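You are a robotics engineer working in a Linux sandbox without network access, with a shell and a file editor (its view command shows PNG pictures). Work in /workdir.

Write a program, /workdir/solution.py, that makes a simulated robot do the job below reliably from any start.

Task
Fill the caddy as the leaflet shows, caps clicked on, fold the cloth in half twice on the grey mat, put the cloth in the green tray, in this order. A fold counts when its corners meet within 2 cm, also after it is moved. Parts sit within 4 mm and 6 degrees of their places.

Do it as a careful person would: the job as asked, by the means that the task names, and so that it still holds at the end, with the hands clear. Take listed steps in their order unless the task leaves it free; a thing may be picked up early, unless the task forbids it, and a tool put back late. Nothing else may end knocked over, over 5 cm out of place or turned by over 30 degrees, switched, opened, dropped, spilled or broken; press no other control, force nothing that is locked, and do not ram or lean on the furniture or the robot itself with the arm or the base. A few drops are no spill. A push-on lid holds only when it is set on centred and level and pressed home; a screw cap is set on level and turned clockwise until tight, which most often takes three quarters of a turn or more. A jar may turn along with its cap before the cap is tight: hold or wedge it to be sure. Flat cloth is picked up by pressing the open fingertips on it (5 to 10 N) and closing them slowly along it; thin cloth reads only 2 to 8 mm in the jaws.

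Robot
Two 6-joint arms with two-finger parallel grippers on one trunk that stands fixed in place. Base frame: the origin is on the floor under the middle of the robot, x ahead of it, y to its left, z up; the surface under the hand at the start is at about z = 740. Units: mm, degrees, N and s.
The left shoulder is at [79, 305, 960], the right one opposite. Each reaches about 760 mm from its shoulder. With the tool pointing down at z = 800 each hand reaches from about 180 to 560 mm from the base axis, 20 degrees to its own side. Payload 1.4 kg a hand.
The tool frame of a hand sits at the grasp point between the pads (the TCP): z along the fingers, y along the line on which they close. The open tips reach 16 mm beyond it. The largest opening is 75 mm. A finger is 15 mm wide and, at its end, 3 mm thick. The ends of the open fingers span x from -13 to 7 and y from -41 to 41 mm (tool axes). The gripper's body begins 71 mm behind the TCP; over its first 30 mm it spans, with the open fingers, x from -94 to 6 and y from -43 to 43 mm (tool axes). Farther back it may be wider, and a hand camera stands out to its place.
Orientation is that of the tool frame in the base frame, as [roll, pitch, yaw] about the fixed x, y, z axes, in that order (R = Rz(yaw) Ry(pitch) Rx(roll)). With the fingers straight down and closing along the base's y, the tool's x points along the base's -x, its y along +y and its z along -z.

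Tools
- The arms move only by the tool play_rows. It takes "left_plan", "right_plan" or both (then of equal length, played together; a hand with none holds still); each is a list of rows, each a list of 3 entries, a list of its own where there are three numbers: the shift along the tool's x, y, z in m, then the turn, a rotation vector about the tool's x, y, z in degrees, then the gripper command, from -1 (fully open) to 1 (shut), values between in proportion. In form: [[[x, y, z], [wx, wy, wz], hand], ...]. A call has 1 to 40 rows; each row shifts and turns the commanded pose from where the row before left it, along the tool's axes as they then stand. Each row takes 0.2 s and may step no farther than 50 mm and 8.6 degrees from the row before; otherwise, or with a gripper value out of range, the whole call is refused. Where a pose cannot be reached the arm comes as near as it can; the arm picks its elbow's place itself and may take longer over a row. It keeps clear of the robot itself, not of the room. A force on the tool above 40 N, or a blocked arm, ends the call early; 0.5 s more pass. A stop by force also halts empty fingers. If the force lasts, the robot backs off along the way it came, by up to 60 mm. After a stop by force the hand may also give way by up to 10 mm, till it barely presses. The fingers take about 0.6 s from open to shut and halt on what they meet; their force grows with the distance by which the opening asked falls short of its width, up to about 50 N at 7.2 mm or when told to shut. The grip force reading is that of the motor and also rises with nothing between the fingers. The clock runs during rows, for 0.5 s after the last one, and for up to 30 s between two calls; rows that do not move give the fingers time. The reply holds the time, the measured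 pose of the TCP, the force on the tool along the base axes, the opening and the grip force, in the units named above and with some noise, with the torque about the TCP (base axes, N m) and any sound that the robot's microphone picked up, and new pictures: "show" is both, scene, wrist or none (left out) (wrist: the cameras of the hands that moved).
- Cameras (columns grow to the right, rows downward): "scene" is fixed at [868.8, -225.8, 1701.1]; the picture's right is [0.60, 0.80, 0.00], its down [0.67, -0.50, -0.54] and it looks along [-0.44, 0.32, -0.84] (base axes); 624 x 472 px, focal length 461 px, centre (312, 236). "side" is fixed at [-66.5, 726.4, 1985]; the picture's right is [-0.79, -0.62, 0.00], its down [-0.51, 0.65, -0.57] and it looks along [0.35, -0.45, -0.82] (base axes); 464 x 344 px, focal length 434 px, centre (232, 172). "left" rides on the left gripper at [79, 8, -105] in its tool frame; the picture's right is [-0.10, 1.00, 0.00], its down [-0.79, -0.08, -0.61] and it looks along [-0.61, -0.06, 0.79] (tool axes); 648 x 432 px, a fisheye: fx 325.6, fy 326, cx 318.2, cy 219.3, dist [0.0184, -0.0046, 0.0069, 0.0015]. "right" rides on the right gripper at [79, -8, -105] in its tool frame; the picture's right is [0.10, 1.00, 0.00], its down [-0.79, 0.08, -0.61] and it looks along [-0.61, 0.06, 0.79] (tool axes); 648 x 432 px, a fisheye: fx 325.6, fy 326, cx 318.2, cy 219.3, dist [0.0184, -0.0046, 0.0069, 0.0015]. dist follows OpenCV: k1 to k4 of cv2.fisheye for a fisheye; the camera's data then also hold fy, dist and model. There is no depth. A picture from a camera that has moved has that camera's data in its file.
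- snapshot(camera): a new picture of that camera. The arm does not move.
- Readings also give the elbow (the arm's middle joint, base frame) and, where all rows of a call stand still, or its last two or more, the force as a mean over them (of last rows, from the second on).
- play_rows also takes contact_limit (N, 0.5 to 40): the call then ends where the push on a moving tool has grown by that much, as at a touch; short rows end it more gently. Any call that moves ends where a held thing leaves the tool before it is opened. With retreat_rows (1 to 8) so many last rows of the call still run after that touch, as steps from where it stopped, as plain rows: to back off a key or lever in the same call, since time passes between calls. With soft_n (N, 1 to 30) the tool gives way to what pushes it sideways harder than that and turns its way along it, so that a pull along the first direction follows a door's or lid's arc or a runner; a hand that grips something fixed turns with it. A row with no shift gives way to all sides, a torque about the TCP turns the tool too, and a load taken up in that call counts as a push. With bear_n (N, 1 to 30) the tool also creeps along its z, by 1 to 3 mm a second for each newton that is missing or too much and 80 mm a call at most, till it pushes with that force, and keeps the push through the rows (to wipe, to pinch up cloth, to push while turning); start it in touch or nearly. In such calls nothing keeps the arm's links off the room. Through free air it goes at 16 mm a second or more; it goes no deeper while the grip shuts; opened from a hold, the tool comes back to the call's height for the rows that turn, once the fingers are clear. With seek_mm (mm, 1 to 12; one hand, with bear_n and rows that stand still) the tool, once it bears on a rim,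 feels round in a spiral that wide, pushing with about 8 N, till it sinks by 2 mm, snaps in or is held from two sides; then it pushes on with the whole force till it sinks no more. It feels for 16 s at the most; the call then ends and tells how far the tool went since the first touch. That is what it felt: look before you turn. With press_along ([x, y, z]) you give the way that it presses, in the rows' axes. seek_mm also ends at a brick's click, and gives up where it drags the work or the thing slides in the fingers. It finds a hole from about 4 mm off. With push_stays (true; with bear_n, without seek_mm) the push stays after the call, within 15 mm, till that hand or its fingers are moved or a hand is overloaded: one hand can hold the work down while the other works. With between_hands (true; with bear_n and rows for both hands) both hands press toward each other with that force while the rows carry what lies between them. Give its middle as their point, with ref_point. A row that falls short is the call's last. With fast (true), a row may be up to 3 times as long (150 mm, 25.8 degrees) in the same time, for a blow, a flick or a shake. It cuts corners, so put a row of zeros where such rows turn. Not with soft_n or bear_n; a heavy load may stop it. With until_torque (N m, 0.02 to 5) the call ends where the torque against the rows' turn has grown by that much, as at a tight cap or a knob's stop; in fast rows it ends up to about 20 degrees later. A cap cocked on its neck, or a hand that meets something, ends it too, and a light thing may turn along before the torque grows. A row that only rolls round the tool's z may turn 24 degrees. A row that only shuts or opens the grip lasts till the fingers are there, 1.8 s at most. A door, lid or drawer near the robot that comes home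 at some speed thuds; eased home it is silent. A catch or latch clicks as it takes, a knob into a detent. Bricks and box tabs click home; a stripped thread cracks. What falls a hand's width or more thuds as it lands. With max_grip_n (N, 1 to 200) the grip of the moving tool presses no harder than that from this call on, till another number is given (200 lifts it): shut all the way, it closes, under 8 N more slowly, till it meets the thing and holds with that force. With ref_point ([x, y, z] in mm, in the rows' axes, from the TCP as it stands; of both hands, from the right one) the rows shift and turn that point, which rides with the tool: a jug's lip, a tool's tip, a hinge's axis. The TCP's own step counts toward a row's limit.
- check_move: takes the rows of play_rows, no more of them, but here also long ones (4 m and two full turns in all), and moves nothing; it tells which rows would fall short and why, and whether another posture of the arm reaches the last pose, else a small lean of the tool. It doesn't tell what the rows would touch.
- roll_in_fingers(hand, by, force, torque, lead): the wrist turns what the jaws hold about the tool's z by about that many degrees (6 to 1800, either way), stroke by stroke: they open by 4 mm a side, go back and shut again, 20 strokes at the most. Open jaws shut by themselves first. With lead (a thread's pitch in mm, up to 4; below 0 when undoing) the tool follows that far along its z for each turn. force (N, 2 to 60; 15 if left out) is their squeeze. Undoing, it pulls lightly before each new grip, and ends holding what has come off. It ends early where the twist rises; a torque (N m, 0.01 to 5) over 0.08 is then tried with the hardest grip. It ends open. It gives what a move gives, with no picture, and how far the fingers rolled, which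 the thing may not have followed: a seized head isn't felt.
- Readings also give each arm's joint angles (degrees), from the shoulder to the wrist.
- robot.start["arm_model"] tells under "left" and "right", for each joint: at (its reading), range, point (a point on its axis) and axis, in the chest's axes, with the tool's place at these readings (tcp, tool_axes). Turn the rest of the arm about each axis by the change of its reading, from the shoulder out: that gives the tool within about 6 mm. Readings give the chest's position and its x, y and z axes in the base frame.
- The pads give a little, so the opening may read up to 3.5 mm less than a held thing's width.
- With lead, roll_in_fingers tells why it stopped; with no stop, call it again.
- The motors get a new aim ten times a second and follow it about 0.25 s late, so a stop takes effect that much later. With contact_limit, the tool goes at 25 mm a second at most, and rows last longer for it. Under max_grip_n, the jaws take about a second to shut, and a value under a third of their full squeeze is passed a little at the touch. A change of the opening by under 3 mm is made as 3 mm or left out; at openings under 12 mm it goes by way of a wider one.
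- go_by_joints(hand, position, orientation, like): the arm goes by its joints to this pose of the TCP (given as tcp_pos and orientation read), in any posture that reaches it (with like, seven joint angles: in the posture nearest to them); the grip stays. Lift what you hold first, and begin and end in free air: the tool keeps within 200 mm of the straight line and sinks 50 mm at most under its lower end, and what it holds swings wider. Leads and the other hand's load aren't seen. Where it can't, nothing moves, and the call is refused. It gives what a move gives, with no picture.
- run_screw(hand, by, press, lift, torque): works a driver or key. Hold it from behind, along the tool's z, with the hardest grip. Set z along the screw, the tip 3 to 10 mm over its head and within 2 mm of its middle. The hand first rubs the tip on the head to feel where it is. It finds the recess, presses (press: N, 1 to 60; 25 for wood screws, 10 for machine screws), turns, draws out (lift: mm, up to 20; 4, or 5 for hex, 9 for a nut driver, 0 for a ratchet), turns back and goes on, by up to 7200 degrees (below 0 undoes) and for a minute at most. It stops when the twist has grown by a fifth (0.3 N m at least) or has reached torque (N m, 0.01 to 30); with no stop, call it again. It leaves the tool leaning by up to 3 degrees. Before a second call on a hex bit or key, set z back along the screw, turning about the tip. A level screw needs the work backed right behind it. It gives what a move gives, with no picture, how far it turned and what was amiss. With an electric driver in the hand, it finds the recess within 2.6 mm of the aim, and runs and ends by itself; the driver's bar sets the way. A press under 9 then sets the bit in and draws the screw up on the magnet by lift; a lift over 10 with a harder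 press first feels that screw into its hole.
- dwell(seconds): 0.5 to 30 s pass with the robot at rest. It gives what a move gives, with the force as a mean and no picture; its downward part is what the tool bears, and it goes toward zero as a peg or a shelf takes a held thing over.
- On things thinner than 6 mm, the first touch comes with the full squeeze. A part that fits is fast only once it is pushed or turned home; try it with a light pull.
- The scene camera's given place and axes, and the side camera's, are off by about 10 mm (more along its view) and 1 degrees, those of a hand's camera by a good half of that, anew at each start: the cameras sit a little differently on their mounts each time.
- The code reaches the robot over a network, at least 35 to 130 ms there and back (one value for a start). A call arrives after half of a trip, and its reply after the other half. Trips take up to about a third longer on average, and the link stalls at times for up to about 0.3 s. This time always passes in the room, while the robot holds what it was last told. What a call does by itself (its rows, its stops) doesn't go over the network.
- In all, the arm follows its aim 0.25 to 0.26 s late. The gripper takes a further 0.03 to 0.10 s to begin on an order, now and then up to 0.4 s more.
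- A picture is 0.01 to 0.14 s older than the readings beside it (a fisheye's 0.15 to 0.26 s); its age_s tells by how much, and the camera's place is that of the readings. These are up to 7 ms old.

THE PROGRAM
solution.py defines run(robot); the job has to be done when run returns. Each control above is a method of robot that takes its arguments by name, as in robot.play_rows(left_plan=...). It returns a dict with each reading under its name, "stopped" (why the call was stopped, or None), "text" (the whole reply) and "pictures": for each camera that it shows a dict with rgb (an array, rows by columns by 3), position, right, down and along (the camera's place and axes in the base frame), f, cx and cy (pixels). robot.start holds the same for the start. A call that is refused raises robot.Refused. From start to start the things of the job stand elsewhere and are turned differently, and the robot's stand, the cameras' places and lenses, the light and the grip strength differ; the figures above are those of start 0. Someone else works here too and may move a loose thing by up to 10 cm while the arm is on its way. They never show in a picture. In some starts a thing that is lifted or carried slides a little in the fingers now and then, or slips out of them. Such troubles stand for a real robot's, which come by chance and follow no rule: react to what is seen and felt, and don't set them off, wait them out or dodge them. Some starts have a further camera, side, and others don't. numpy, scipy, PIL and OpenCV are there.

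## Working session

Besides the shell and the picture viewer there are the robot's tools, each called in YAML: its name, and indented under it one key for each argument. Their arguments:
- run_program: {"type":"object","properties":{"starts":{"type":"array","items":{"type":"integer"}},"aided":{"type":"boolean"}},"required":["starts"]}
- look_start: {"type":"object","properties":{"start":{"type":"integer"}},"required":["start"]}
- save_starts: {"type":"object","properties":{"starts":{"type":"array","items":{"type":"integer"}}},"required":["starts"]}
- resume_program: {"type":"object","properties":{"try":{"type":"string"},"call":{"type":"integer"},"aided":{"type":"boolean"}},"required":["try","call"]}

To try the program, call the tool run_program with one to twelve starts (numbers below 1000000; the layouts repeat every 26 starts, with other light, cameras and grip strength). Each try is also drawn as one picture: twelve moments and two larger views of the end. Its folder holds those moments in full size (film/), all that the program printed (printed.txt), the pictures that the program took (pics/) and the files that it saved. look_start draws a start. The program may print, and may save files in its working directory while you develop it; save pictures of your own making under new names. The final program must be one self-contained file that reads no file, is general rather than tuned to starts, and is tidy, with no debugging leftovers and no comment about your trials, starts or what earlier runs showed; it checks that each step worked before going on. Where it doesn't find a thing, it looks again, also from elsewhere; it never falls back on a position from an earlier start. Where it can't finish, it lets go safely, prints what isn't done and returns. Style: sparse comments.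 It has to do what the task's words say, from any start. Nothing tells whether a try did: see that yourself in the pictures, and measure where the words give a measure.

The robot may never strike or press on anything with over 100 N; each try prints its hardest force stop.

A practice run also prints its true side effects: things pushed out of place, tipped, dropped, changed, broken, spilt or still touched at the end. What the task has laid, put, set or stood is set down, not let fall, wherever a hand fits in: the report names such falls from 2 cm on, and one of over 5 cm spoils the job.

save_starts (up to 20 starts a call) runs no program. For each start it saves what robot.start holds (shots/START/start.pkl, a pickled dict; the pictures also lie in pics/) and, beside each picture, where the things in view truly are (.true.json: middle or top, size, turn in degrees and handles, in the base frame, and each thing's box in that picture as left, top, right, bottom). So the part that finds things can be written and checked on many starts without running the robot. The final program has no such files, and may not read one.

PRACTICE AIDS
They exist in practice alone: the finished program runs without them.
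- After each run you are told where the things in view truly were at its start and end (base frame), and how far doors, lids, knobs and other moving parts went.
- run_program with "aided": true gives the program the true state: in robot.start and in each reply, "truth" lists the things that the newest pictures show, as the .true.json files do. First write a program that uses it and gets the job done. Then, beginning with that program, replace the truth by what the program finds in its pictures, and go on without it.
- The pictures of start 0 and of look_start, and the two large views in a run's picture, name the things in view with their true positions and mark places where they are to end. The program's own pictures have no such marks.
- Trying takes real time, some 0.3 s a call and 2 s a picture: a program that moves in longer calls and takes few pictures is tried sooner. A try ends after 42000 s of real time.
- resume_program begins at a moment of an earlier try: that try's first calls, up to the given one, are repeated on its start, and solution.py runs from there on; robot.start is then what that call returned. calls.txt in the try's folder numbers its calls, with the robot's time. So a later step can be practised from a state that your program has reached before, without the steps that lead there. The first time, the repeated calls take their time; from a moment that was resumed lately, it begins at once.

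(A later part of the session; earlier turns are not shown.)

run_program:
  starts: [151,152,153,154,155,156,157,158,159,160]
  aided: true

```text
start 151: the program ran to its end; ended at 1195 s after 614 calls; force stops 0; side effects: none; picture: runs/211_start151/film.png
truly, at the start (base frame, mm): marker caddy middle [605.0, 261.0, 763.0], turned -141.0 degrees; black marker middle [373.0, 347.0, 755.0], turned -90.0 degrees; blue marker middle [373.0, 435.0, 755.0], turned -90.0 degrees; red marker middle [373.0, 305.0, 755.0], turned -90.0 degrees; green marker middle [373.0, 391.0, 755.0], turned -90.0 degrees; board eraser middle [635.0, 418.0, 755.0], turned -29.0 degrees; board spray bottle middle [365.0, 224.0, 798.0], turned 97.0 degrees; black marker cap middle [474.0, 282.0, 750.0], turned 130.0 degrees; blue marker cap middle [299.0, 168.0, 750.0], turned -164.0 degrees; red marker cap middle [459.0, 169.0, 750.0], turned 7.0 degrees; green marker cap middle [377.0, 165.0, 750.0], turned 116.0 degrees; cloth middle [524.0, -80.0, 744.0], its own corners [[355.0, 56.0, 743.0], [386.0, -248.0, 743.0], [692.0, -211.0, 741.0], [663.0, 76.0, 743.0]], 99% lying open; grey mat top [484.0, -55.0, 742.0], turned -90.0 degrees; tray top [708.0, -372.0, 744.0], turned -86.0 degrees
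truly, at the end (base frame, mm): marker caddy middle [605.0, 261.0, 763.0], turned -141.0 degrees; black marker middle [675.0, 279.0, 810.0], turned -125.0 degrees; blue marker middle [642.0, 251.0, 810.0], turned -135.0 degrees; red marker middle [608.0, 224.0, 810.0], turned -147.0 degrees; green marker middle [573.0, 197.0, 810.0], turned -41.0 degrees; board eraser middle [615.0, 295.0, 761.0], turned 39.0 degrees; board spray bottle middle [543.0, 238.0, 804.0], turned 11.0 degrees; black marker cap middle [675.0, 279.0, 864.0], turned 120.0 degrees; blue marker cap middle [642.0, 251.0, 864.0], turned 157.0 degrees; red marker cap middle [608.0, 224.0, 864.0], turned 122.0 degrees; green marker cap middle [573.0, 197.0, 864.0], turned -110.0 degrees; cloth middle [698.0, -383.0, 748.0], its own corners [[770.0, -454.0, 752.0], [772.0, -456.0, 747.0], [773.0, -453.0, 746.0], [769.0, -450.0, 753.0]], 27% lying open; grey mat top [484.0, -55.0, 742.0], turned -90.0 degrees; tray top [686.0, -369.0, 744.0], turned -87.0 degrees
calls 614 real 1441

start 152: the program ran to its end; ended at 1213 s after 616 calls; force stops 0; side effects: none; picture: runs/211_start152/film.png
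truly, at the start (base frame, mm): marker caddy middle [589.0, 200.0, 763.0], turned -90.0 degrees; black marker middle [423.0, 297.0, 755.0], turned -90.0 degrees; blue marker middle [423.0, 385.0, 755.0], turned -90.0 degrees; red marker middle [423.0, 255.0, 755.0], turned -90.0 degrees; green marker middle [423.0, 341.0, 755.0], turned -90.0 degrees; board eraser middle [595.0, 369.0, 755.0], turned -155.0 degrees; board spray bottle middle [480.0, 180.0, 798.0], turned -35.0 degrees; black marker cap middle [350.0, 95.0, 750.0], turned 29.0 degrees; blue marker cap middle [322.0, 309.0, 750.0], turned 0.0 degrees; red marker cap middle [674.0, 239.0, 750.0], turned 13.0 degrees; green marker cap middle [475.0, 123.0, 750.0], turned -176.0 degrees; cloth middle [582.0, -85.0, 744.0], its own corners [[408.0, 44.0, 743.0], [451.0, -259.0, 743.0], [755.0, -209.0, 741.0], [715.0, 77.0, 743.0]], 99% lying open; grey mat top [534.0, -105.0, 742.0], turned -90.0 degrees; tray top [609.0, -443.0, 744.0], turned -91.0 degrees
truly, at the end (base frame, mm): marker caddy middle [589.0, 200.0, 763.0], turned -90.0 degrees; black marker middle [620.0, 266.0, 810.0], turned -67.0 degrees; blue marker middle [619.0, 223.0, 810.0], turned -105.0 degrees; red marker middle [619.0, 179.0, 810.0], turned -110.0 degrees; green marker middle [619.0, 134.0, 810.0], turned -57.0 degrees; board eraser middle [569.0, 226.0, 761.0], turned 90.0 degrees; board spray bottle middle [570.0, 140.0, 804.0], turned -92.0 degrees; black marker cap middle [620.0, 266.0, 864.0], turned 171.0 degrees; blue marker cap middle [619.0, 223.0, 864.0], turned 160.0 degrees; red marker cap middle [619.0, 179.0, 864.0], turned 169.0 degrees; green marker cap middle [619.0, 134.0, 864.0], turned -122.0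 degrees; cloth middle [606.0, -466.0, 754.0], its own corners [[674.0, -535.0, 754.0], [673.0, -535.0, 752.0], [681.0, -526.0, 750.0], [666.0, -517.0, 769.0]], 24% lying open; grey mat top [534.0, -105.0, 742.0], turned -90.0 degrees; tray top [598.0, -447.0, 744.0], turned -93.0 degrees
calls 616 real 1422

start 153: the program ran to its end; ended at 1326 s after 664 calls; force stops 0; side effects: none; picture: runs/211_start153/film.png
truly, at the start (base frame, mm): marker caddy middle [540.0, 184.0, 763.0], turned -91.0 degrees; black marker middle [373.0, 297.0, 755.0], turned -90.0 degrees; blue marker middle [373.0, 385.0, 755.0], turned -90.0 degrees; red marker middle [373.0, 255.0, 755.0], turned -90.0 degrees; green marker middle [373.0, 341.0, 755.0], turned -90.0 degrees; board eraser middle [633.0, 368.0, 755.0], turned -149.0 degrees; board spray bottle middle [518.0, 320.0, 798.0], turned -155.0 degrees; black marker cap middle [306.0, 106.0, 750.0], turned 169.0 degrees; blue marker cap middle [408.0, 153.0, 750.0], turned 133.0 degrees; red marker cap middle [688.0, 108.0, 750.0], turned 177.0 degrees; green marker cap middle [425.0, 99.0, 750.0], turned -174.0 degrees; cloth middle [439.0, -120.0, 744.0], its own corners [[269.0, 13.0, 741.0], [304.0, -290.0, 743.0], [609.0, -248.0, 743.0], [576.0, 38.0, 743.0]], 99% lying open; grey mat top [484.0, -105.0, 742.0], turned -90.0 degrees; tray top [595.0, -416.0, 744.0], turned -98.0 degrees
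truly, at the end (base frame, mm): marker caddy middle [540.0, 184.0, 763.0], turned -92.0 degrees; black marker middle [572.0, 249.0, 810.0], turned -89.0 degrees; blue marker middle [570.0, 205.0, 810.0], turned -46.0 degrees; red marker middle [570.0, 161.0, 810.0], turned -86.0 degrees; green marker middle [569.0, 116.0, 810.0], turned -29.0 degrees; board eraser middle [521.0, 210.0, 761.0], turned 89.0 degrees; board spray bottle middle [519.0, 124.0, 804.0], turned -157.0 degrees; black marker cap middle [572.0, 249.0, 864.0], turned 178.0 degrees; blue marker cap middle [570.0, 205.0, 864.0], turned -140.0 degrees; red marker cap middle [570.0, 161.0, 864.0], turned -167.0 degrees; green marker cap middle [569.0, 116.0, 864.0], turned -131.0 degrees; cloth middle [580.0, -419.0, 753.0], its own corners [[557.0, -357.0, 747.0], [643.0, -516.0, 753.0], [649.0, -508.0, 755.0], [634.0, -496.0, 761.0]], 27% lying open; grey mat top [484.0, -105.0, 742.0], turned -90.0 degrees; tray top [582.0, -416.0, 744.0], turned -98.0 degrees
calls 664 real 1573

start 154: the program ran to its end; ended at 1162 s after 614 calls; force stops 0; side effects: none; picture: runs/211_start154/film.png
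truly, at the start (base frame, mm): marker caddy middle [494.0, 211.0, 763.0], turned -103.0 degrees; black marker middle [323.0, 297.0, 755.0], turned -90.0 degrees; blue marker middle [323.0, 385.0, 755.0], turned -90.0 degrees; red marker middle [323.0, 255.0, 755.0], turned -90.0 degrees; green marker middle [323.0, 341.0, 755.0], turned -90.0 degrees; board eraser middle [544.0, 371.0, 755.0], turned -23.0 degrees; board spray bottle middle [612.0, 156.0, 798.0], turned 4.0 degrees; black marker cap middle [314.0, 115.0, 750.0], turned 28.0 degrees; blue marker cap middle [235.0, 128.0, 750.0], turned -21.0 degrees; red marker cap middle [294.0, 151.0, 750.0], turned -113.0 degrees; green marker cap middle [276.0, 432.0, 750.0], turned -65.0 degrees; cloth middle [481.0, -129.0, 744.0], its own corners [[315.0, 10.0, 743.0], [340.0, -294.0, 743.0], [647.0, -263.0, 741.0], [623.0, 24.0, 743.0]], 99% lying open; grey mat top [434.0, -105.0, 742.0], turned -90.0 degrees; tray top [644.0, -424.0, 744.0], turned -105.0 degrees
truly, at the end (base frame, mm): marker caddy middle [494.0, 211.0, 763.0], turned -103.0 degrees; black marker middle [539.0, 270.0, 810.0], turned -129.0 degrees; blue marker middle [528.0, 226.0, 810.0], turned -67.0 degrees; red marker middle [519.0, 184.0, 810.0], turned -76.0 degrees; green marker middle [509.0, 140.0, 810.0], turned -59.0 degrees; board eraser middle [481.0, 242.0, 761.0], turned 77.0 degrees; board spray bottle middle [460.0, 158.0, 804.0], turned -45.0 degrees; black marker cap middle [539.0, 270.0, 864.0], turned 129.0 degrees; blue marker cap middle [528.0, 226.0, 864.0], turned 157.0 degrees; red marker cap middle [519.0, 184.0, 864.0], turned -154.0 degrees; green marker cap middle [509.0, 140.0, 864.0], turned -156.0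 degrees; cloth middle [627.0, -436.0, 748.0], its own corners [[681.0, -521.0, 755.0], [680.0, -523.0, 754.0], [681.0, -521.0, 745.0], [676.0, -505.0, 767.0]], 27% lying open; grey mat top [434.0, -105.0, 742.0], turned -90.0 degrees; tray top [621.0, -422.0, 744.0], turned -106.0 degrees
calls 614 real 1435

start 155: the program ran to its end; ended at 1154 s after 587 calls; force stops 0; side effects: none; picture: runs/211_start155/film.png
truly, at the start (base frame, mm): marker caddy middle [531.0, 236.0, 763.0], turned -93.0 degrees; black marker middle [373.0, 347.0, 755.0], turned -90.0 degrees; blue marker middle [373.0, 435.0, 755.0], turned -90.0 degrees; red marker middle [373.0, 305.0, 755.0], turned -90.0 degrees; green marker middle [373.0, 391.0, 755.0], turned -90.0 degrees; board eraser middle [633.0, 394.0, 755.0], turned -176.0 degrees; board spray bottle middle [641.0, 237.0, 798.0], turned -132.0 degrees; black marker cap middle [423.0, 211.0, 750.0], turned -44.0 degrees; blue marker cap middle [662.0, 304.0, 750.0], turned 117.0 degrees; red marker cap middle [472.0, 390.0, 750.0], turned 93.0 degrees; green marker cap middle [269.0, 402.0, 750.0], turned 58.0 degrees; cloth middle [486.0, -24.0, 744.0], its own corners [[313.0, 106.0, 743.0], [355.0, -197.0, 743.0], [659.0, -149.0, 743.0], [619.0, 137.0, 743.0]], 99% lying open; grey mat top [484.0, -55.0, 742.0], turned -90.0 degrees; tray top [612.0, -365.0, 744.0], turned -86.0 degrees
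truly, at the end (base frame, mm): marker caddy middle [531.0, 236.0, 763.0], turned -93.0 degrees; black marker middle [564.0, 300.0, 810.0], turned -129.0 degrees; blue marker middle [563.0, 257.0, 810.0], turned -67.0 degrees; red marker middle [561.0, 213.0, 810.0], turned -149.0 degrees; green marker middle [558.0, 169.0, 810.0], turned -63.0 degrees; board eraser middle [513.0, 265.0, 761.0], turned 87.0 degrees; board spray bottle middle [510.0, 177.0, 804.0], turned -169.0 degrees; black marker cap middle [564.0, 300.0, 864.0], turned 131.0 degrees; blue marker cap middle [563.0, 257.0, 864.0], turned 175.0 degrees; red marker cap middle [561.0, 213.0, 864.0], turned -164.0 degrees; green marker cap middle [558.0, 169.0, 864.0], turned -174.0 degrees; cloth middle [612.0, -392.0, 749.0], its own corners [[693.0, -453.0, 750.0], [688.0, -457.0, 749.0], [688.0, -451.0, 745.0], [688.0, -437.0, 763.0]], 26% lying open; grey mat top [484.0, -55.0, 742.0], turned -90.0 degrees; tray top [600.0, -374.0, 744.0], turned -88.0 degrees
calls 587 real 1452

start 156: the program ran to its end; ended at 1219 s after 637 calls; force stops 0; side effects: none; picture: runs/211_start156/film.png
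truly, at the start (base frame, mm): marker caddy middle [598.0, 318.0, 764.0], turned 62.0 degrees; black marker middle [373.0, 447.0, 755.0], turned -90.0 degrees; blue marker middle [373.0, 535.0, 755.0], turned -90.0 degrees; red marker middle [373.0, 405.0, 755.0], turned -90.0 degrees; green marker middle [373.0, 491.0, 755.0], turned -90.0 degrees; board eraser middle [590.0, 507.0, 755.0], turned 161.0 degrees; board spray bottle middle [312.0, 299.0, 798.0], turned 27.0 degrees; black marker cap middle [473.0, 379.0, 750.0], turned 96.0 degrees; blue marker cap middle [448.0, 322.0, 750.0], turned 25.0 degrees; red marker cap middle [458.0, 271.0, 750.0], turned -10.0 degrees; green marker cap middle [359.0, 366.0, 750.0], turned -173.0 degrees; cloth middle [445.0, 37.0, 744.0], its own corners [[273.0, 169.0, 741.0], [312.0, -134.0, 743.0], [617.0, -90.0, 743.0], [580.0, 196.0, 743.0]], 99% lying open; grey mat top [484.0, 45.0, 742.0], turned -90.0 degrees; tray top [589.0, -276.0, 744.0], turned -92.0 degrees
truly, at the end (base frame, mm): marker caddy middle [598.0, 318.0, 764.0], turned 62.0 degrees; black marker middle [540.0, 275.0, 812.0], turned -41.0 degrees; blue marker middle [561.0, 314.0, 811.0], turned -39.0 degrees; red marker middle [583.0, 353.0, 811.0], turned -137.0 degrees; green marker middle [603.0, 390.0, 810.0], turned -127.0 degrees; board eraser middle [602.0, 284.0, 763.0], turned -119.0 degrees; board spray bottle middle [643.0, 362.0, 805.0], turned 154.0 degrees; black marker cap middle [540.0, 276.0, 866.0], turned 120.0 degrees; blue marker cap middle [561.0, 315.0, 865.0], turned 143.0 degrees; red marker cap middle [583.0, 354.0, 865.0], turned 99.0 degrees; green marker cap middle [603.0, 391.0, 865.0], turned 122.0 degrees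; cloth middle [580.0, -295.0, 748.0], its own corners [[646.0, -370.0, 753.0], [647.0, -373.0, 747.0], [647.0, -372.0, 745.0], [647.0, -368.0, 754.0]], 26% lying open; grey mat top [484.0, 45.0, 742.0], turned -90.0 degrees; tray top [572.0, -283.0, 744.0], turned -94.0 degrees
calls 637 real 1456

start 157: the program ran to its end; ended at 1465 s after 746 calls; force stops 0; side effects: none; picture: runs/211_start157/film.png
truly, at the start (base frame, mm): marker caddy middle [689.0, 77.0, 763.0], turned -174.0 degrees; black marker middle [473.0, 147.0, 755.0], turned -90.0 degrees; blue marker middle [473.0, 235.0, 755.0], turned -90.0 degrees; red marker middle [473.0, 105.0, 755.0], turned -90.0 degrees; green marker middle [473.0, 191.0, 755.0], turned -90.0 degrees; board eraser middle [657.0, 225.0, 755.0], turned -103.0 degrees; board spray bottle middle [375.0, -120.0, 798.0], turned -109.0 degrees; black marker cap middle [454.0, 25.0, 750.0], turned 161.0 degrees; blue marker cap middle [392.0, -14.0, 750.0], turned -91.0 degrees; red marker cap middle [631.0, -65.0, 752.0], turned -139.0 degrees; green marker cap middle [362.0, 231.0, 750.0], turned 118.0 degrees; cloth middle [613.0, -254.0, 744.0], its own corners [[433.0, -133.0, 743.0], [491.0, -433.0, 743.0], [792.0, -370.0, 741.0], [738.0, -86.0, 743.0]], 99% lying open; grey mat top [584.0, -255.0, 742.0], turned -90.0 degrees; tray top [654.0, -588.0, 744.0], turned -84.0 degrees
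truly, at the end (base frame, mm): marker caddy middle [689.0, 77.0, 763.0], turned -174.0 degrees; black marker middle [758.0, 54.0, 810.0], turned -128.0 degrees; blue marker middle [714.0, 51.0, 810.0], turned -120.0 degrees; red marker middle [671.0, 45.0, 810.0], turned -71.0 degrees; green marker middle [628.0, 40.0, 810.0], turned -65.0 degrees; board eraser middle [714.0, 100.0, 761.0], turned -174.0 degrees; board spray bottle middle [627.0, 92.0, 804.0], turned -170.0 degrees; black marker cap middle [758.0, 54.0, 864.0], turned 151.0 degrees; blue marker cap middle [714.0, 51.0, 864.0], turned 136.0 degrees; red marker cap middle [671.0, 45.0, 864.0], turned 167.0 degrees; green marker cap middle [628.0, 40.0, 864.0], turned 111.0 degrees; cloth middle [626.0, -548.0, 757.0], its own corners [[716.0, -684.0, 755.0], [634.0, -483.0, 740.0], [626.0, -464.0, 741.0], [705.0, -685.0, 757.0]], 34% lying open; grey mat top [584.0, -255.0, 742.0], turned -90.0 degrees; tray top [639.0, -585.0, 745.0], turned -92.0 degrees
calls 746 real 1819

start 158: the program ran to its end; ended at 1367 s after 701 calls; force stops 0; side effects: none; picture: runs/211_start158/film.png
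truly, at the start (base frame, mm): marker caddy middle [621.0, 293.0, 763.0], turned 115.0 degrees; black marker middle [373.0, 397.0, 755.0], turned -90.0 degrees; blue marker middle [373.0, 485.0, 755.0], turned -90.0 degrees; red marker middle [373.0, 355.0, 755.0], turned -90.0 degrees; green marker middle [373.0, 441.0, 755.0], turned -90.0 degrees; board eraser middle [516.0, 470.0, 755.0], turned 110.0 degrees; board spray bottle middle [448.0, 219.0, 798.0], turned 57.0 degrees; black marker cap middle [411.0, 278.0, 750.0], turned 159.0 degrees; blue marker cap middle [315.0, 304.0, 750.0], turned 10.0 degrees; red marker cap middle [389.0, 217.0, 750.0], turned 65.0 degrees; green marker cap middle [287.0, 60.0, 751.0], turned -91.0 degrees; cloth middle [471.0, -35.0, 744.0], its own corners [[303.0, 101.0, 743.0], [333.0, -202.0, 743.0], [639.0, -167.0, 743.0], [611.0, 120.0, 743.0]], 99% lying open; grey mat top [484.0, -5.0, 742.0], turned -90.0 degrees; tray top [602.0, -321.0, 744.0], turned -103.0 degrees
truly, at the end (base frame, mm): marker caddy middle [612.0, 293.0, 763.0], turned 135.0 degrees; black marker middle [638.0, 225.0, 810.0], turned -51.0 degrees; blue marker middle [607.0, 256.0, 810.0], turned -51.0 degrees; red marker middle [576.0, 287.0, 810.0], turned -141.0 degrees; green marker middle [544.0, 319.0, 810.0], turned -130.0 degrees; board eraser middle [645.0, 290.0, 761.0], turned -44.0 degrees; board spray bottle middle [583.0, 352.0, 804.0], turned -41.0 degrees; black marker cap middle [638.0, 225.0, 864.0], turned -128.0 degrees; blue marker cap middle [607.0, 256.0, 864.0], turned -157.0 degrees; red marker cap middle [576.0, 287.0, 864.0], turned 148.0 degrees; green marker cap middle [544.0, 319.0, 864.0], turned 122.0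 degrees; cloth middle [604.0, -331.0, 754.0], its own corners [[655.0, -412.0, 749.0], [660.0, -413.0, 748.0], [655.0, -407.0, 745.0], [657.0, -383.0, 766.0]], 24% lying open; grey mat top [484.0, -5.0, 742.0], turned -90.0 degrees; tray top [593.0, -315.0, 744.0], turned -101.0 degrees
calls 701 real 1593

start 159: the program ran to its end; ended at 1227 s after 608 calls; force stops 0; side effects: none; picture: runs/211_start159/film.png
truly, at the start (base frame, mm): marker caddy middle [557.0, 248.0, 763.0], turned -171.0 degrees; black marker middle [373.0, 397.0, 755.0], turned -90.0 degrees; blue marker middle [373.0, 485.0, 755.0], turned -90.0 degrees; red marker middle [373.0, 355.0, 755.0], turned -90.0 degrees; green marker middle [373.0, 441.0, 755.0], turned -90.0 degrees; board eraser middle [669.0, 444.0, 755.0], turned 115.0 degrees; board spray bottle middle [512.0, 400.0, 798.0], turned -144.0 degrees; black marker cap middle [531.0, 483.0, 750.0], turned 92.0 degrees; blue marker cap middle [363.0, 272.0, 750.0], turned -70.0 degrees; red marker cap middle [464.0, 522.0, 750.0], turned -166.0 degrees; green marker cap middle [273.0, 469.0, 750.0], turned 80.0 degrees; cloth middle [473.0, -29.0, 744.0], its own corners [[293.0, 92.0, 743.0], [351.0, -208.0, 743.0], [652.0, -145.0, 743.0], [598.0, 139.0, 743.0]], 99% lying open; grey mat top [484.0, -5.0, 742.0], turned -90.0 degrees; tray top [680.0, -327.0, 744.0], turned -90.0 degrees
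truly, at the end (base frame, mm): marker caddy middle [557.0, 248.0, 763.0], turned -171.0 degrees; black marker middle [627.0, 229.0, 810.0], turned -14.0 degrees; blue marker middle [584.0, 221.0, 810.0], turned -140.0 degrees; red marker middle [540.0, 215.0, 810.0], turned -164.0 degrees; green marker middle [497.0, 208.0, 810.0], turned -29.0 degrees; board eraser middle [580.0, 272.0, 761.0], turned -172.0 degrees; board spray bottle middle [495.0, 261.0, 804.0], turned 151.0 degrees; black marker cap middle [627.0, 229.0, 864.0], turned 150.0 degrees; blue marker cap middle [584.0, 221.0, 864.0], turned 130.0 degrees; red marker cap middle [540.0, 215.0, 864.0], turned 99.0 degrees; green marker cap middle [497.0, 208.0, 864.0], turned -151.0 degrees; cloth middle [675.0, -343.0, 749.0], its own corners [[752.0, -409.0, 758.0], [750.0, -408.0, 755.0], [754.0, -400.0, 751.0], [754.0, -404.0, 758.0]], 26% lying open; grey mat top [484.0, -5.0, 742.0], turned -90.0 degrees; tray top [673.0, -330.0, 744.0], turned -91.0 degrees
calls 608 real 1465

start 160: the program ran to its end; ended at 1231 s after 609 calls; force stops 0; side effects: none; picture: runs/211_start160/film.png
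truly, at the start (base frame, mm): marker caddy middle [601.0, 348.0, 763.0], turned 131.0 degrees; black marker middle [373.0, 447.0, 755.0], turned -90.0 degrees; blue marker middle [373.0, 535.0, 755.0], turned -90.0 degrees; red marker middle [373.0, 405.0, 755.0], turned -90.0 degrees; green marker middle [373.0, 491.0, 755.0], turned -90.0 degrees; board eraser middle [580.0, 525.0, 755.0], turned 60.0 degrees; board spray bottle middle [388.0, 284.0, 798.0], turned -156.0 degrees; black marker cap middle [320.0, 331.0, 750.0], turned -85.0 degrees; blue marker cap middle [431.0, 357.0, 750.0], turned -128.0 degrees; red marker cap middle [476.0, 251.0, 751.0], turned 85.0 degrees; green marker cap middle [487.0, 554.0, 750.0], turned 136.0 degrees; cloth middle [511.0, 55.0, 744.0], its own corners [[341.0, 189.0, 743.0], [376.0, -115.0, 743.0], [681.0, -74.0, 743.0], [648.0, 213.0, 743.0]], 99% lying open; grey mat top [484.0, 45.0, 742.0], turned -90.0 degrees; tray top [662.0, -274.0, 744.0], turned -88.0 degrees
truly, at the end (base frame, mm): marker caddy middle [601.0, 348.0, 763.0], turned 131.0 degrees; black marker middle [622.0, 278.0, 810.0], turned -42.0 degrees; blue marker middle [593.0, 312.0, 810.0], turned -35.0 degrees; red marker middle [564.0, 345.0, 810.0], turned -134.0 degrees; green marker middle [535.0, 378.0, 810.0], turned -120.0 degrees; board eraser middle [635.0, 339.0, 761.0], turned -50.0 degrees; board spray bottle middle [575.0, 407.0, 804.0], turned 95.0 degrees; black marker cap middle [622.0, 278.0, 864.0], turned 178.0 degrees; blue marker cap middle [593.0, 312.0, 864.0], turned -127.0 degrees; red marker cap middle [564.0, 345.0, 864.0], turned -124.0 degrees; green marker cap middle [535.0, 378.0, 864.0], turned 145.0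 degrees; cloth middle [642.0, -298.0, 748.0], its own corners [[717.0, -367.0, 748.0], [716.0, -369.0, 747.0], [716.0, -369.0, 745.0], [716.0, -367.0, 752.0]], 25% lying open; grey mat top [484.0, 45.0, 742.0], turned -90.0 degrees; tray top [638.0, -282.0, 744.0], turned -89.0 degrees
calls 609 real 1499
```

```bash
cd /workdir && python3 t162.py 211; python3 t180.py 211 | cut -c1-100; cat sm.sh
```

```text
FAILED runs/211_start153
Vf 211.151  L21 l1 t24 F1  -9, -7| -4,  1 r -1,  0, -2 dc1   1,  0 up  -9,  1, 3| -3, -1, 2|-23, -1, 9 F2  -5,  1, 3| -2, -2, 2| -6,  1, 6  8/ 6 E  9/ 7
Vf 211.159  L3  l1 t21 F1 -10,-10| -9,  1 r  0, -1,  0 dc1   3, -2 up  -7, -7, 6| -2, -5, 8|-16, -8, 8 F2   1, -1, 7|  1, -4, 7|  0,  1, 9  9/ 6 E 12/ 9
Vf 211.156  L0  l1 t15 F1  -9, -9|-10, -2 r  0, -1, -2 dc1   5,  1 up -13, -2, 4| -3, -6, 1|-28, -8,10 F2  -6, -2, 3| -3, -6, 1| -6,  0, 9 11/ 7 E 10/ 5
Vf 211.160  L4  l1 t15 F1  -6, -9| -9,  1 r  3, -3,  4 dc1   1,  1 up  -4, -3, 4| -7, -4, 2|-13, -2, 8 F2  -2, -2, 4| -5, -4, 2| -7,  0, 5  9/ 7 E  7/ 2
Vf 211.154  L24 r1 t6  F1  -6,-10| -8,  2 r -6,  8, 16 dc1   1, -1 up -16, -1, 3| -6, -4,11|-16, -3,15 F2  -2,  9, 5|  0, -4, 6| -4,  3,16 17/14 E 28/18
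Vf 211.158  L2  l1 t18 F1 -10,-13| -8,  4 r  0, -2,  6 dc1   3, -1 up -11,  1,10| -5, -2,10|-28, -2,19 F2  -2,  1, 9| -1, -4,10|-18, -1,18 26/18 E 35/30
Vf 211.152  L22 r1 t6  F1  -1,-10|-11, -2 r 15,-11,  6 dc1   3,  3 up -16,  5, 4| -6, -5, 6|-31, -6,18 F2  -4,  9, 4| -3, -3, 4|-18,  9,17 26/20 E 26/20
Vf 211.155  L25 l1 t27 F1  -2, -3| -4,  7 r  9,-11, 15 dc1   0,  0 up  -8, -1, 5| -4,  3, 5|-28,  3,15 F2  -4,  1, 4| -3,  3, 3|-16, 15,14 26/22 E 24/20
Vf 211.157  L1  r1 t6  F1   1,-11| -4,  4 r 11, -7, 18 dc1   1,  3 up   7, -4, 0| -7,  3, 2|-35, -8,15 F2   9,  9, 0| -5,  4, 2|-16,  9,16 30/25 E 20/ 9
f 211.151  L21 l8  z -0.6  2.2 slid  0.5 w 3.0 drag   0   0   1 r  -1,  0, -2 F2 6 E 7
f 211.152  L22 r28 z -1.4  1.7 slid  1.8 w 2.1 drag   0   0   4 r  15,-11,  6 F2 20 E 20
f 211.153  L23 r25 z -0.2  1.9 slid  2.4 w 2.2 drag   0   0   0 r  -2,  0, -9 F2  E 
f 211.154  L24 r20 z  0.4  3.6 slid  2.7 w 2.3 drag   0   0   0 r  -6,  8, 16 F2 14 E 18
f 211.156  L0  l8  z  0.0  3.0 slid -1.0 w 2.3 drag   0   0   4 r   0, -1, -2 F2 7 E 5
f 211.158  L2  l8  z -0.5  2.5 slid -2.0 w 3.3 drag   0   0   1 r   0, -2,  6 F2 18 E 30
f 211.160  L4  l9  z  0.3  3.4 slid  2.3 w 3.4 drag   0   0   1 r   3, -3,  4 F2 7 E 2
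f 211.155  L25 l9  z -0.1  2.6 slid  4.7 w 2.6 drag   1   1   0 r   9,-11, 15 F2 22 E 20
f 211.159  L3  l8  z  0.1  2.9 slid  0.0 w 2.6 drag   1   1   1 r   0, -1,  0 F2 6 E 9
f 211.157  L1  r11 z -0.4  2.6 slid  2.3 w 3.4 drag   2   2   3 r  11, -7, 18 F2 25 E 9
10 low-drag F2 [6, 6, 7, 7, 14, 18, 20, 22, 25, 99]
#!/bin/bash
# sm.sh RUN : short summary of the logs of a run
for d in runs/$1_start*; do echo "== $d"; grep -a "STUCK\|JUMP\|BRING\|^stand\|Error\|^[a-z ]* [2-9] [0-9]*$" $d/out.txt | cut -c1-${2:-110} | head -${3:-12}; echo "snap at: $(grep -a 'press.* 1$' $d/out.txt | awk '{print $2}' | tr '\n' ' ') last: $(grep -a ^checkpoint $d/out.txt | tail -1)"; done
```

```bash
cd /workdir && cat > t185.py <<'E'
import sys,glob,re,numpy as np,collections
T=collections.defaultdict(list)
for d in sorted(glob.glob('runs/*_start*')):
    r=int(d[5:8])
    if r<int(sys.argv[1]): continue
    try: L=[re.sub(r' +',' ',l).strip() for l in open(d+'/out.txt',errors='ignore')]
    except: continue
    s=int(d.split('start')[1].split('_')[0]); n=re.search(r"'n': '?(\w+)",' '.join(L[:3])); n=n[1] if n else ''
    P=lambda l:[np.array(p.split(','),float) for p in l.split('|')[1:4] if p.count(',')==2]
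    g=lambda t:[l for l in L if l.startswith(t)]
    if not g('raised') or not g('FOLD_ONCE') or not P(g('raised')[-1]): continue
    S=lambda l:int(re.search(r'SPREAD (\d+) xy (\d+)',l)[1]) if 'SPREAD' in l else 99
    k=L.index(g('raised')[-1]); p=[l for l in L[:k] if l.startswith('pinch')][-1].split()
    T[r].append((p[1][0],np.linalg.norm(P(g('raised')[-1])[0]),S(g('FOLD_AGAIN')[0]) if g('FOLD_AGAIN') else 99,min(99,S(g('STOW')[0])) if g('STOW') else -1))
for r,v in T.items():
    if len(v)>4: print(r,' '.join('%s%d:%d/%d'%x for x in sorted(v)))
E
python3 t185.py 176; diff <(sed -n '/def scoop/,/return self.clinch/p' dev/fallback188.txt) <(sed -n '/def scoop/,/return self.clinch/p' src/l_pinch.py); grep -n "^THICK\|^PRESS" dev/fallback188.txt
```

```text
178 l0:9/8 l1:15/7 l1:12/9 l2:12/9 l2:13/28 l4:12/6 r5:8/14 r6:12/10 r18:17/15 r20:17/19
181 l1:10/-1 l2:9/-1 l3:9/-1 l8:9/-1 l15:15/-1 r18:17/-1
182 l1:9/16 l1:10/7 l2:10/12 l3:22/22 l3:26/21 l11:14/10 l21:52/39 r4:23/13 r12:20/19 r18:17/-1
183 l1:8/-1 l1:11/-1 l2:14/-1 l2:20/-1 l2:8/-1 l5:8/-1 l8:11/-1 l9:9/-1 r10:15/-1 r10:11/-1 r11:99/-1
184 l1:20/18 l1:10/16 l1:13/12 l2:19/8 l2:12/11 l2:14/10 l2:9/13 l3:16/-1 l3:13/14 l9:10/11 r12:21/16 r13:12/11
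185 l1:11/7 l1:15/21 l1:14/13 l1:15/15 l2:11/10 l2:13/8 l2:13/10 l4:14/23 l21:32/27 r1:9/9 r12:24/16 r19:26/99
186 l1:9/12 l1:11/12 l1:12/8 l1:14/18 l2:12/8 l2:10/10 l2:10/11 l2:13/10 l19:43/31 r2:11/17 r2:12/13 r21:16/15
187 l0:15/23 l1:13/10 l2:11/13 l3:9/16 l4:8/9 l4:14/21 l11:19/23 l11:34/99 r4:14/16 r10:16/15
189 l1:10/11 l1:13/14 l1:14/13 l2:9/12 l2:10/11 l2:14/-1 l3:19/99 l8:10/8 l11:26/16 r2:7/6
190 l1:10/10 l1:12/13 l1:19/12 l1:9/10 l2:9/12 l2:9/7 l3:6/9 l3:11/9 l3:11/8 l7:10/18 l16:29/11 r25:20/99
191 l0:9/7 l2:9/8 l3:13/9 l4:15/12 l5:13/14 l7:14/11 l14:23/18 l15:57/-1 r9:12/11 r11:29/22 r19:39/99 r20:21/99
200 l1:10/10 l1:8/-1 l2:5/10 l3:7/6 l3:70/67 l5:8/7 l7:12/6 l17:28/33 r15:15/15 r18:32/33 r22:28/32 r24:25/38
208 l1:9/99 l1:10/12 l1:12/99 l2:15/11 l4:9/16 l6:32/22 l7:21/19 l9:18/17 l14:12/13 r21:27/26 r21:15/14 r23:16/13
211 l1:9/12 l2:8/9 l2:11/10 l5:9/7 l6:26/35 l20:26/24 r9:99/99 r18:17/28 r19:26/26 r22:30/99
6c6,8
<         widths, tool = np.r_[np.linspace(arm.opening, 13, int(arm.opening / 5)), 0, 0, 0], arm.tool()
---
>         self.fingers(arm, way)  # dev
>         lead = K('lead', LEAD)[layers]
>         widths, tool = np.r_[np.linspace(arm.opening, 13, int(arm.opening / 5)), np.zeros(2 + lead)], arm.tool()
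8c10
<         drops = [self.ground(pin) + THICK[layers] - self.ground(pin - (width - 6 * (width < widths[0])) * way) for width in widths]
---
>         drops = [self.ground(pin) + K('pressed', PRESSED)[layers] - self.ground(pin - (width - 6 * (width < widths[0])) * way) for width in widths]
13a16
>         if K('stepwise', 0) and layers > 1: return self.stepwise(arm, way, widths, changes)  # dev
15c18,19
<             self.play({arm: arm.order + changes[1:]}, [arm.grip] + [jaw(width) for width in widths[1:-1]])
---
>             self.play({arm: arm.order + changes[1:]}, [arm.grip] * lead + [jaw(width) for width in widths[1:-lead]])
>         self.fingers(arm, way)  # dev
1913:THICK = {1: 2.3, 2: 2.6, 4: 3.3}
1914:PRESS = {1: (2, 8), 2: (1.5, 3.5), 4: (3.5, 10)}
```

```bash
cd /workdir && for s in 152 153 154 155 157 158; do ls runs/211_start$s | grep "v_.*\(raised\|above\|up-\)" | tr '\n' ' '; echo; done; python3 - <<'E'
import glob,cv2,numpy as np
from mont import mont
ims=[];N=[]
for s in (152,153,154,155,157,158):
    F=sorted(glob.glob(f'runs/211_start{s}/v_*')); k=[i for i,f in enumerate(F) if 'raised' in f][-1]
    A=[f for f in F[k:] if 'above' in f]
    for f in [F[k],A[0],A[min(len(A)-1,2)]]:
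        im=cv2.imread(f); im=im[100:340,204:444] if 'raised' in f else im[40:280,204:444]
        ims.append(np.uint8(255*(im/255.)**.7)); N.append(str(s)+f.split('/v')[1][:-4])
mont(ims,6,'tmp/a.png',1,N)
E
```

```text
v_477_above.jpg v_481_above.jpg v_494_above.jpg v_509_raised.jpg v_522_up-right.jpg v_526_above.jpg v_540_above.jpg v_553_above.jpg 
v_512_above.jpg v_527_above.jpg v_531_above.jpg v_547_raised.jpg v_557_up-right.jpg v_561_above.jpg v_573_above.jpg v_585_above.jpg v_601_above.jpg v_614_above.jpg 
v_459_above.jpg v_472_above.jpg v_476_above.jpg v_488_raised.jpg v_501_up-right.jpg v_505_above.jpg v_519_above.jpg v_533_above.jpg v_545_above.jpg v_560_above.jpg 
v_452_above.jpg v_456_above.jpg v_470_raised.jpg v_482_up-left.jpg v_487_above.jpg v_500_above.jpg 
v_556_above.jpg v_559_above.jpg v_573_raised.jpg v_585_up-right.jpg v_589_above.jpg v_604_above.jpg v_619_above.jpg v_636_above.jpg v_650_above.jpg 
v_536_above.jpg v_540_above.jpg v_556_above.jpg v_570_raised.jpg v_582_up-left.jpg v_587_above.jpg v_600_above.jpg v_614_above.jpg v_628_above.jpg v_670_above.jpg v_684_above.jpg 
```

View /workdir/tmp/a.png

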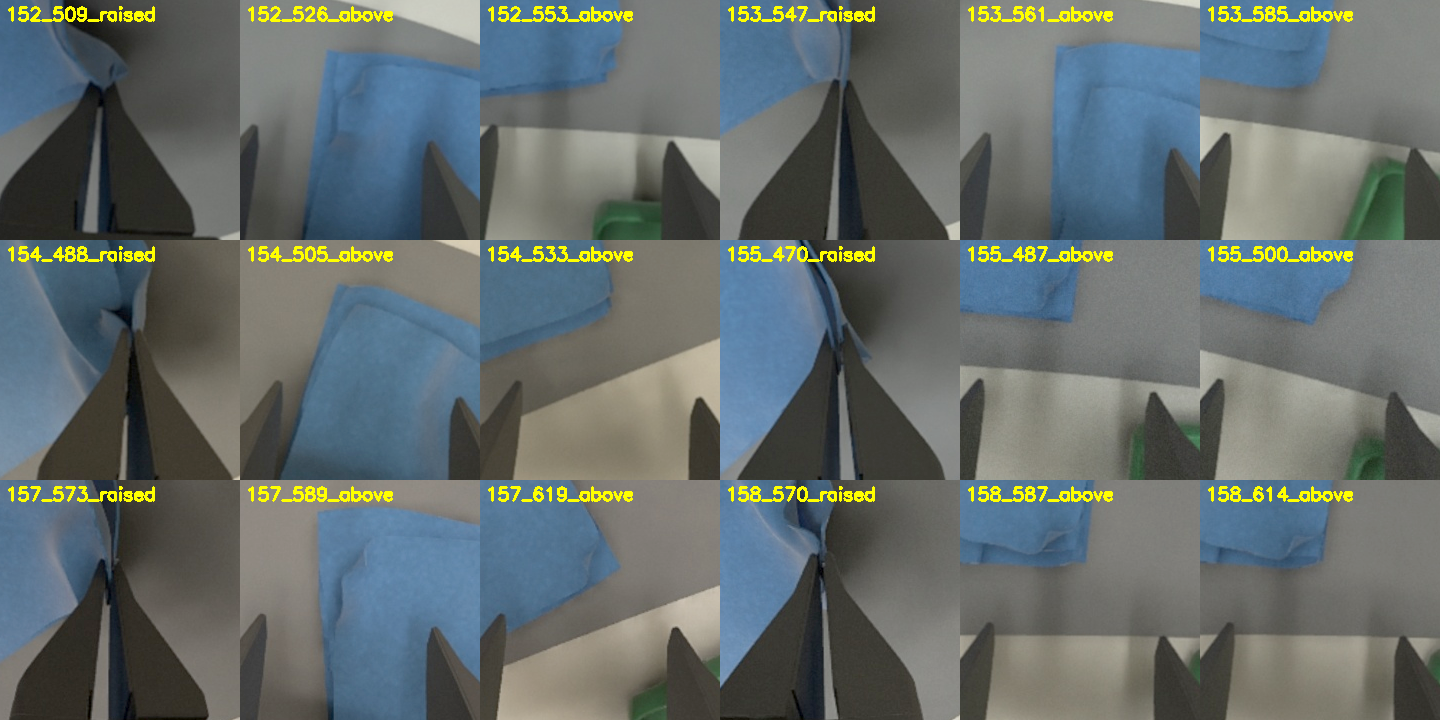

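```bash
cd /workdir && cat > tmp/e.py <<'E'
from ed import *
f='src/l_pinch.py'
sub(f,"lead = K('lead', LEAD)[layers]\n        widths, tool = np.r_[np.linspace(arm.opening, 13, int(arm.opening / 5)), np.zeros(2 + lead)], arm.tool()","widths, tool = np.r_[np.linspace(arm.opening, 13, int(arm.opening / 5)), 0, 0, 0], arm.tool()")
sub(f,"[arm.grip] * lead + [jaw(width) for width in widths[1:-lead]]","[arm.grip] + [jaw(width) for width in widths[1:-1]]")
sub(f,"PRESSED = {1: 2.3, 2: 2.}\nLEAD = {1: 1, 2: 4}\n","")
sub(f,"K('pressed', PRESSED)[layers]","THICK[layers]")
E
PYTHONPATH=. python3 tmp/e.py
python3 - <<'E'
import glob,re
for d in sorted(glob.glob('runs/*_start*')):
    if int(d[5:8])<178: continue
    try: L=[re.sub(r' +',' ',l).strip() for l in open(d+'/out.txt',errors='ignore')]
    except: continue
    g=lambda t:[l for l in L if l.startswith(t)]
    if not g('raised') or not g('FOLD_ONCE'): continue
    k=L.index(g('raised')[-1]); p=[l for l in L[:k] if l.startswith('pinch')][-1].split(); s=int(d.split('start')[1].split('_')[0])
    S=lambda t:re.search(r'SPREAD (\d+)',g(t)[0])[1] if g(t) and 'SPREAD' in g(t)[0] else '-'
    if p[1]=='right' and s%26!=1 or int(p[3])>12 and p[1]=='left': print(d[5:],'L%d'%(s%26),p[1],p[3],g('site')[0],g('at')[-1],g('raised')[-1].split('|')[1],S('FOLD_AGAIN'),S('STOW'))
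E
sed -n '/^FOLD_ONCE/,/^FOLD_AGAIN/p' runs/211_start153/out.txt | tr -s ' ' | cut -c1-130 | grep -v "^@" | head -16
```

```text
178_start1011 L23 right 11 site [-15. -8.] 2 right at [-13. 145.] [ -21. -160.]  -5, 9, 18 17 19
178_start1012 L24 right 13 site [15. 7.] 2 right at [ 19. 157.] [ -8. -150.]  -4, 5, 17 17 15
178_start1019 L5 right 10 site [15. -8.] 10 right at [ -8. 142.] [ 30. -163.]  -4, 3, 2 8 14
181_start94 L16 right 9 site [15. 7.] -3 right at [ 22. 160.] [ 0. -149.]  -4, 4, 18 17 -
181_start96 L18 left 14 site [-30. 7.] 0 left at [-30. 159.] [ -51. -148.]  4, -7, 3 9 -
182_start122 L18 left 14 site [-30. 22.] 0 left at [-26. 162.] [ -36. -146.]  1, -3, 11 14 10
182_start126 L22 right 24 site [-30. -8.] 10 right at [-47. 149.] [ 21. -152.]  3, -2, 2 23 13
182_start127 L23 right 20 site [-15. -8.] 0 right at [-16. 142.] [ -31. -164.]  10, 8, 14 17 -
182_start128 L24 right 19 site [15. 7.] 0 right at [ 8. 165.] [ 15. -143.]  8, -6, 7 20 19
183_start1010 L22 right 21 site [-30. -8.] 10 right at [-52. 141.] [ -26. -165.]  8, -6, 4 11 -
183_start1011 L23 right 12 site [-15. -8.] 0 right at [-10. 141.] [ -34. -164.]  -3, 4, 9 15 -
183_start1012 L24 right 10 site [15. -8.] 2 right at [ 19. 146.] [ -3. -162.]  -2, -3,-11 - -
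184_start1019 L5 right 11 site [15. -8.] 10 right at [-20. 141.] [ 26. -163.]  8, -8, 7 12 11
185_start1011 L23 right 10 site [-15. -8.] 0 right at [-13. 143.] [ -35. -163.]  -1, 2, 12 24 16
185_start1019 L5 right 11 site [0. 7.] 0 right at [ -1. 161.] [ -13. -146.]  0, -1, 1 9 9
186_start1012 L24 right 10 site [15. -8.] 2 right at [ 16. 143.] [ -9. -164.]  -1, 1, -2 12 13
186_start1019 L5 right 11 site [0. 7.] 0 right at [ 2. 161.] [ -11. -145.]  -2, 1, 0 11 17
187_start1004 L16 right 7 site [15. 22.] -3 right at [ 11. 180.] [ 19. -128.]  0, 1, 10 16 15
187_start1030 L16 right 8 site [15. 7.] -3 right at [ 20. 159.] [ -6. -148.]  -2, 2, 4 14 16
189_start146 L16 right 8 site [15. 7.] -3 right at [ 21. 159.] [ -3. -149.]  -0, -2, -2 7 6
189_start148 L18 left 14 site [-30. 22.] 0 left at [-27. 175.] [ -44. -132.]  0, -2, 11 26 16
190_start1006 L18 left 15 site [-30. 22.] 0 left at [-24. 166.] [ -37. -142.]  4, -6, 15 29 11
191_start1004 L16 right 7 site [15. 22.] -3 right at [ 2. 184.] [ 20. -125.]  -5, 6, 6 12 11
191_start1006 L18 left 13 site [-30. 22.] 0 left at [-31. 174.] [ -46. -134.]  4, -6, 12 23 18
200_start1002 L14 right 29 site [ 0. -8.] 10 right at [-25. 145.] [ 16. -160.]  12, -6, 12 32 33
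211_start152 L22 right 28 site [-30. -8.] 10 right at [-47. 146.] [ -21. -162.]  15, -11, 6 26 26
211_start153 L23 right 25 site [-15. -8.] 0 right at [-18. 149.] [ -14. -158.]  -2, 0, -9 - -
211_start154 L24 right 20 site [15. 7.] 0 right at [ 20. 159.] [ 1. -149.]  -6, 8, 16 17 28
FOLD_ONCE 533 c3 -21, 149, 1| -5, -11, 9| -6, 4, 11| 292 307 top 12 42.5 75.1 
checkpoint 533 fold-once
end right 536 c3 -21, 149, 1| -5, -11, 9| -6, 4, 11| 292 307 top 12 42.5 41.1 err -1.5,3.5
 pin [13. 1.] [28. 5.]
 pinch right tilt 25 z -0.2 1.9 -> 1.1 inner slid 2.4 opening 2.2
scooped 545 c3 -39, 129, 15| -1, -4,-11| -6, 4, 11| 280 288 top 21 42.5 1.9 
raised 547 c3 -46, 96, 75| -2, 0, -9| -6, 4, 11| 257 266 top 75 42.5 1.9 
 blue 0.00 21
 inset -10 31 excess 0
target 549 c3 -97, -62, 89| -48, 71,-85| -6, 4, 11| 204 153 top 89 42.5 1.9 err 0.8,-0.8
 shifted [-1. -1.] truly [-2. -0. -8. 4.]
laid6 551 c3 -42,-134, 20| -93, 121, 1| -6, 4, 11| 181 40 top 32 42.5 1.9 
above 561 c3 -38,-133, 9| -97, 125, 6| -6, 4, 11| 185 34 top 33 42.5 75.1 
 c30 [34. -3.] outmost [33. -4.] top [ 0. -2.] [-157. 22.]
above 573 c3 -30,-138, 9| -105, 122, 2| -6, 3, 11| 179 26 top 32 42.5 74.4 
 c30 [25. -5.] outmost [26. -5.] top [1. 0.] [-160. 14.]
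```

```bash
cd /workdir && python3 - <<'E'
import glob,re
R=[]
for d in sorted(glob.glob('runs/*_start*')):
    if int(d[5:8])<165: continue
    try: L=[re.sub(r' +',' ',l).strip() for l in open(d+'/out.txt',errors='ignore')]
    except: continue
    g=lambda t:[l for l in L if l.startswith(t)]
    if not g('raised') or not g('FOLD_ONCE') or '|' not in g('raised')[-1]: continue
    S=lambda t:re.search(r'SPREAD (\d+)',g(t)[0])[1] if g(t) and 'SPREAD' in g(t)[0] else '-'
    for j,ra in enumerate(g('raised')):
        k=L.index(ra); p=[l for l in L[:k] if l.startswith('pinch')][-1].split(); s=int(d.split('start')[1].split('_')[0]); pin=[l for l in L[:k] if l.startswith('pin ')]
        R.append((float(ra.split()[-1]),d[5:],'L%d'%(s%26),'%d/%d'%(j+1,len(g('raised'))),p[1],p[3],p[-1],pin[-1] if pin else '',ra.split('|')[1],S('FOLD_AGAIN'),S('STOW')))
R.sort()
for r in R:
    if r[0]<2.15: print(*r)
print(len(R))
for r in R:
    if r[0]>=2.15 and (r[-2]=='-' or int(r[-2])>50): print(*r)
E
```

```text
0.0 183_start1012 L24 1/2 right 10 0.0 pin [20. 2.] [32. 2.]  -10, -8, 2 - -
1.2 185_start1011 L23 1/2 right 9 1.2 pin [16. 1.] [31. 5.]  -4, -12,-16 24 16
1.4 165_start49 L23 1/2 right 12 1.6 pin [26. -2.] [35. 3.]  -62, -27, 31 18 15
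1.6 182_start127 L23 1/2 right 10 1.6 pin [23. 3.] [35. 1.]  -58, -23, 28 17 -
1.6 182_start127 L23 2/2 right 20 1.6 pin [30. 6.] [28. 2.]  10, 8, 14 17 -
1.7 183_start1012 L24 2/2 right 10 1.7 pin [21. 4.] [33. 3.]  -2, -3,-11 - -
1.7 185_start1015 L1 1/2 right 21 1.7 pin [25. 7.] [35. 4.]  9, -7, 7 26 249
1.9 165_start76 L24 1/1 right 10 1.9 pin [21. -3.] [35. 2.]  1, -3, 3 27 33
1.9 178_start1015 L1 1/1 right 21 1.9 pin [29. -4.] [36. 3.]  4, -4, 3 12 10
1.9 211_start153 L23 1/1 right 25 2.2 pin [13. 1.] [28. 5.]  -2, 0, -9 - -
2.0 178_start1019 L5 1/1 right 10 2.2 pin [22. 5.] [34. -0.]  -4, 3, 2 8 14
2.0 187_start1004 L16 1/1 right 7 2.0 pin [29. -5.] [37. 2.]  0, 1, 10 16 15
2.1 165_start27 L1 1/1 right 16 2.1 pin [32. 0.] [33. 1.]  9, -7, 5 20 27
2.1 182_start128 L24 1/1 right 19 2.1 pin [32. 2.] [38. 2.]  8, -6, 7 20 19
2.1 183_start1010 L22 1/1 right 21 2.1 pin [28. 2.] [38. 2.]  8, -6, 4 11 -
2.1 186_start1012 L24 1/1 right 10 2.1 pin [26. 3.] [35. 3.]  -1, 1, -2 12 13
2.1 191_start1067 L1 1/1 right 18 2.2 pin [29. 5.] [35. 2.]  6, -7, 6 29 22
2.1 211_start152 L22 1/1 right 28 2.1 pin [27. -0.] [36. 4.]  15, -11, 6 26 26
208
74.4 191_start1000 L12 1/1 left 10 2.2 pin [31. 1.] [36. 3.]  7, -6, 12 57 -
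74.8 182_start125 L21 1/1 left 10 3.4 pin [28. -2.] [35. 3.]  9, -10, 17 52 39
75.0 200_start1006 L18 1/1 left 11 4.0 pin [31. -3.] [36. -3.]  -2, 1, 3 70 67
```

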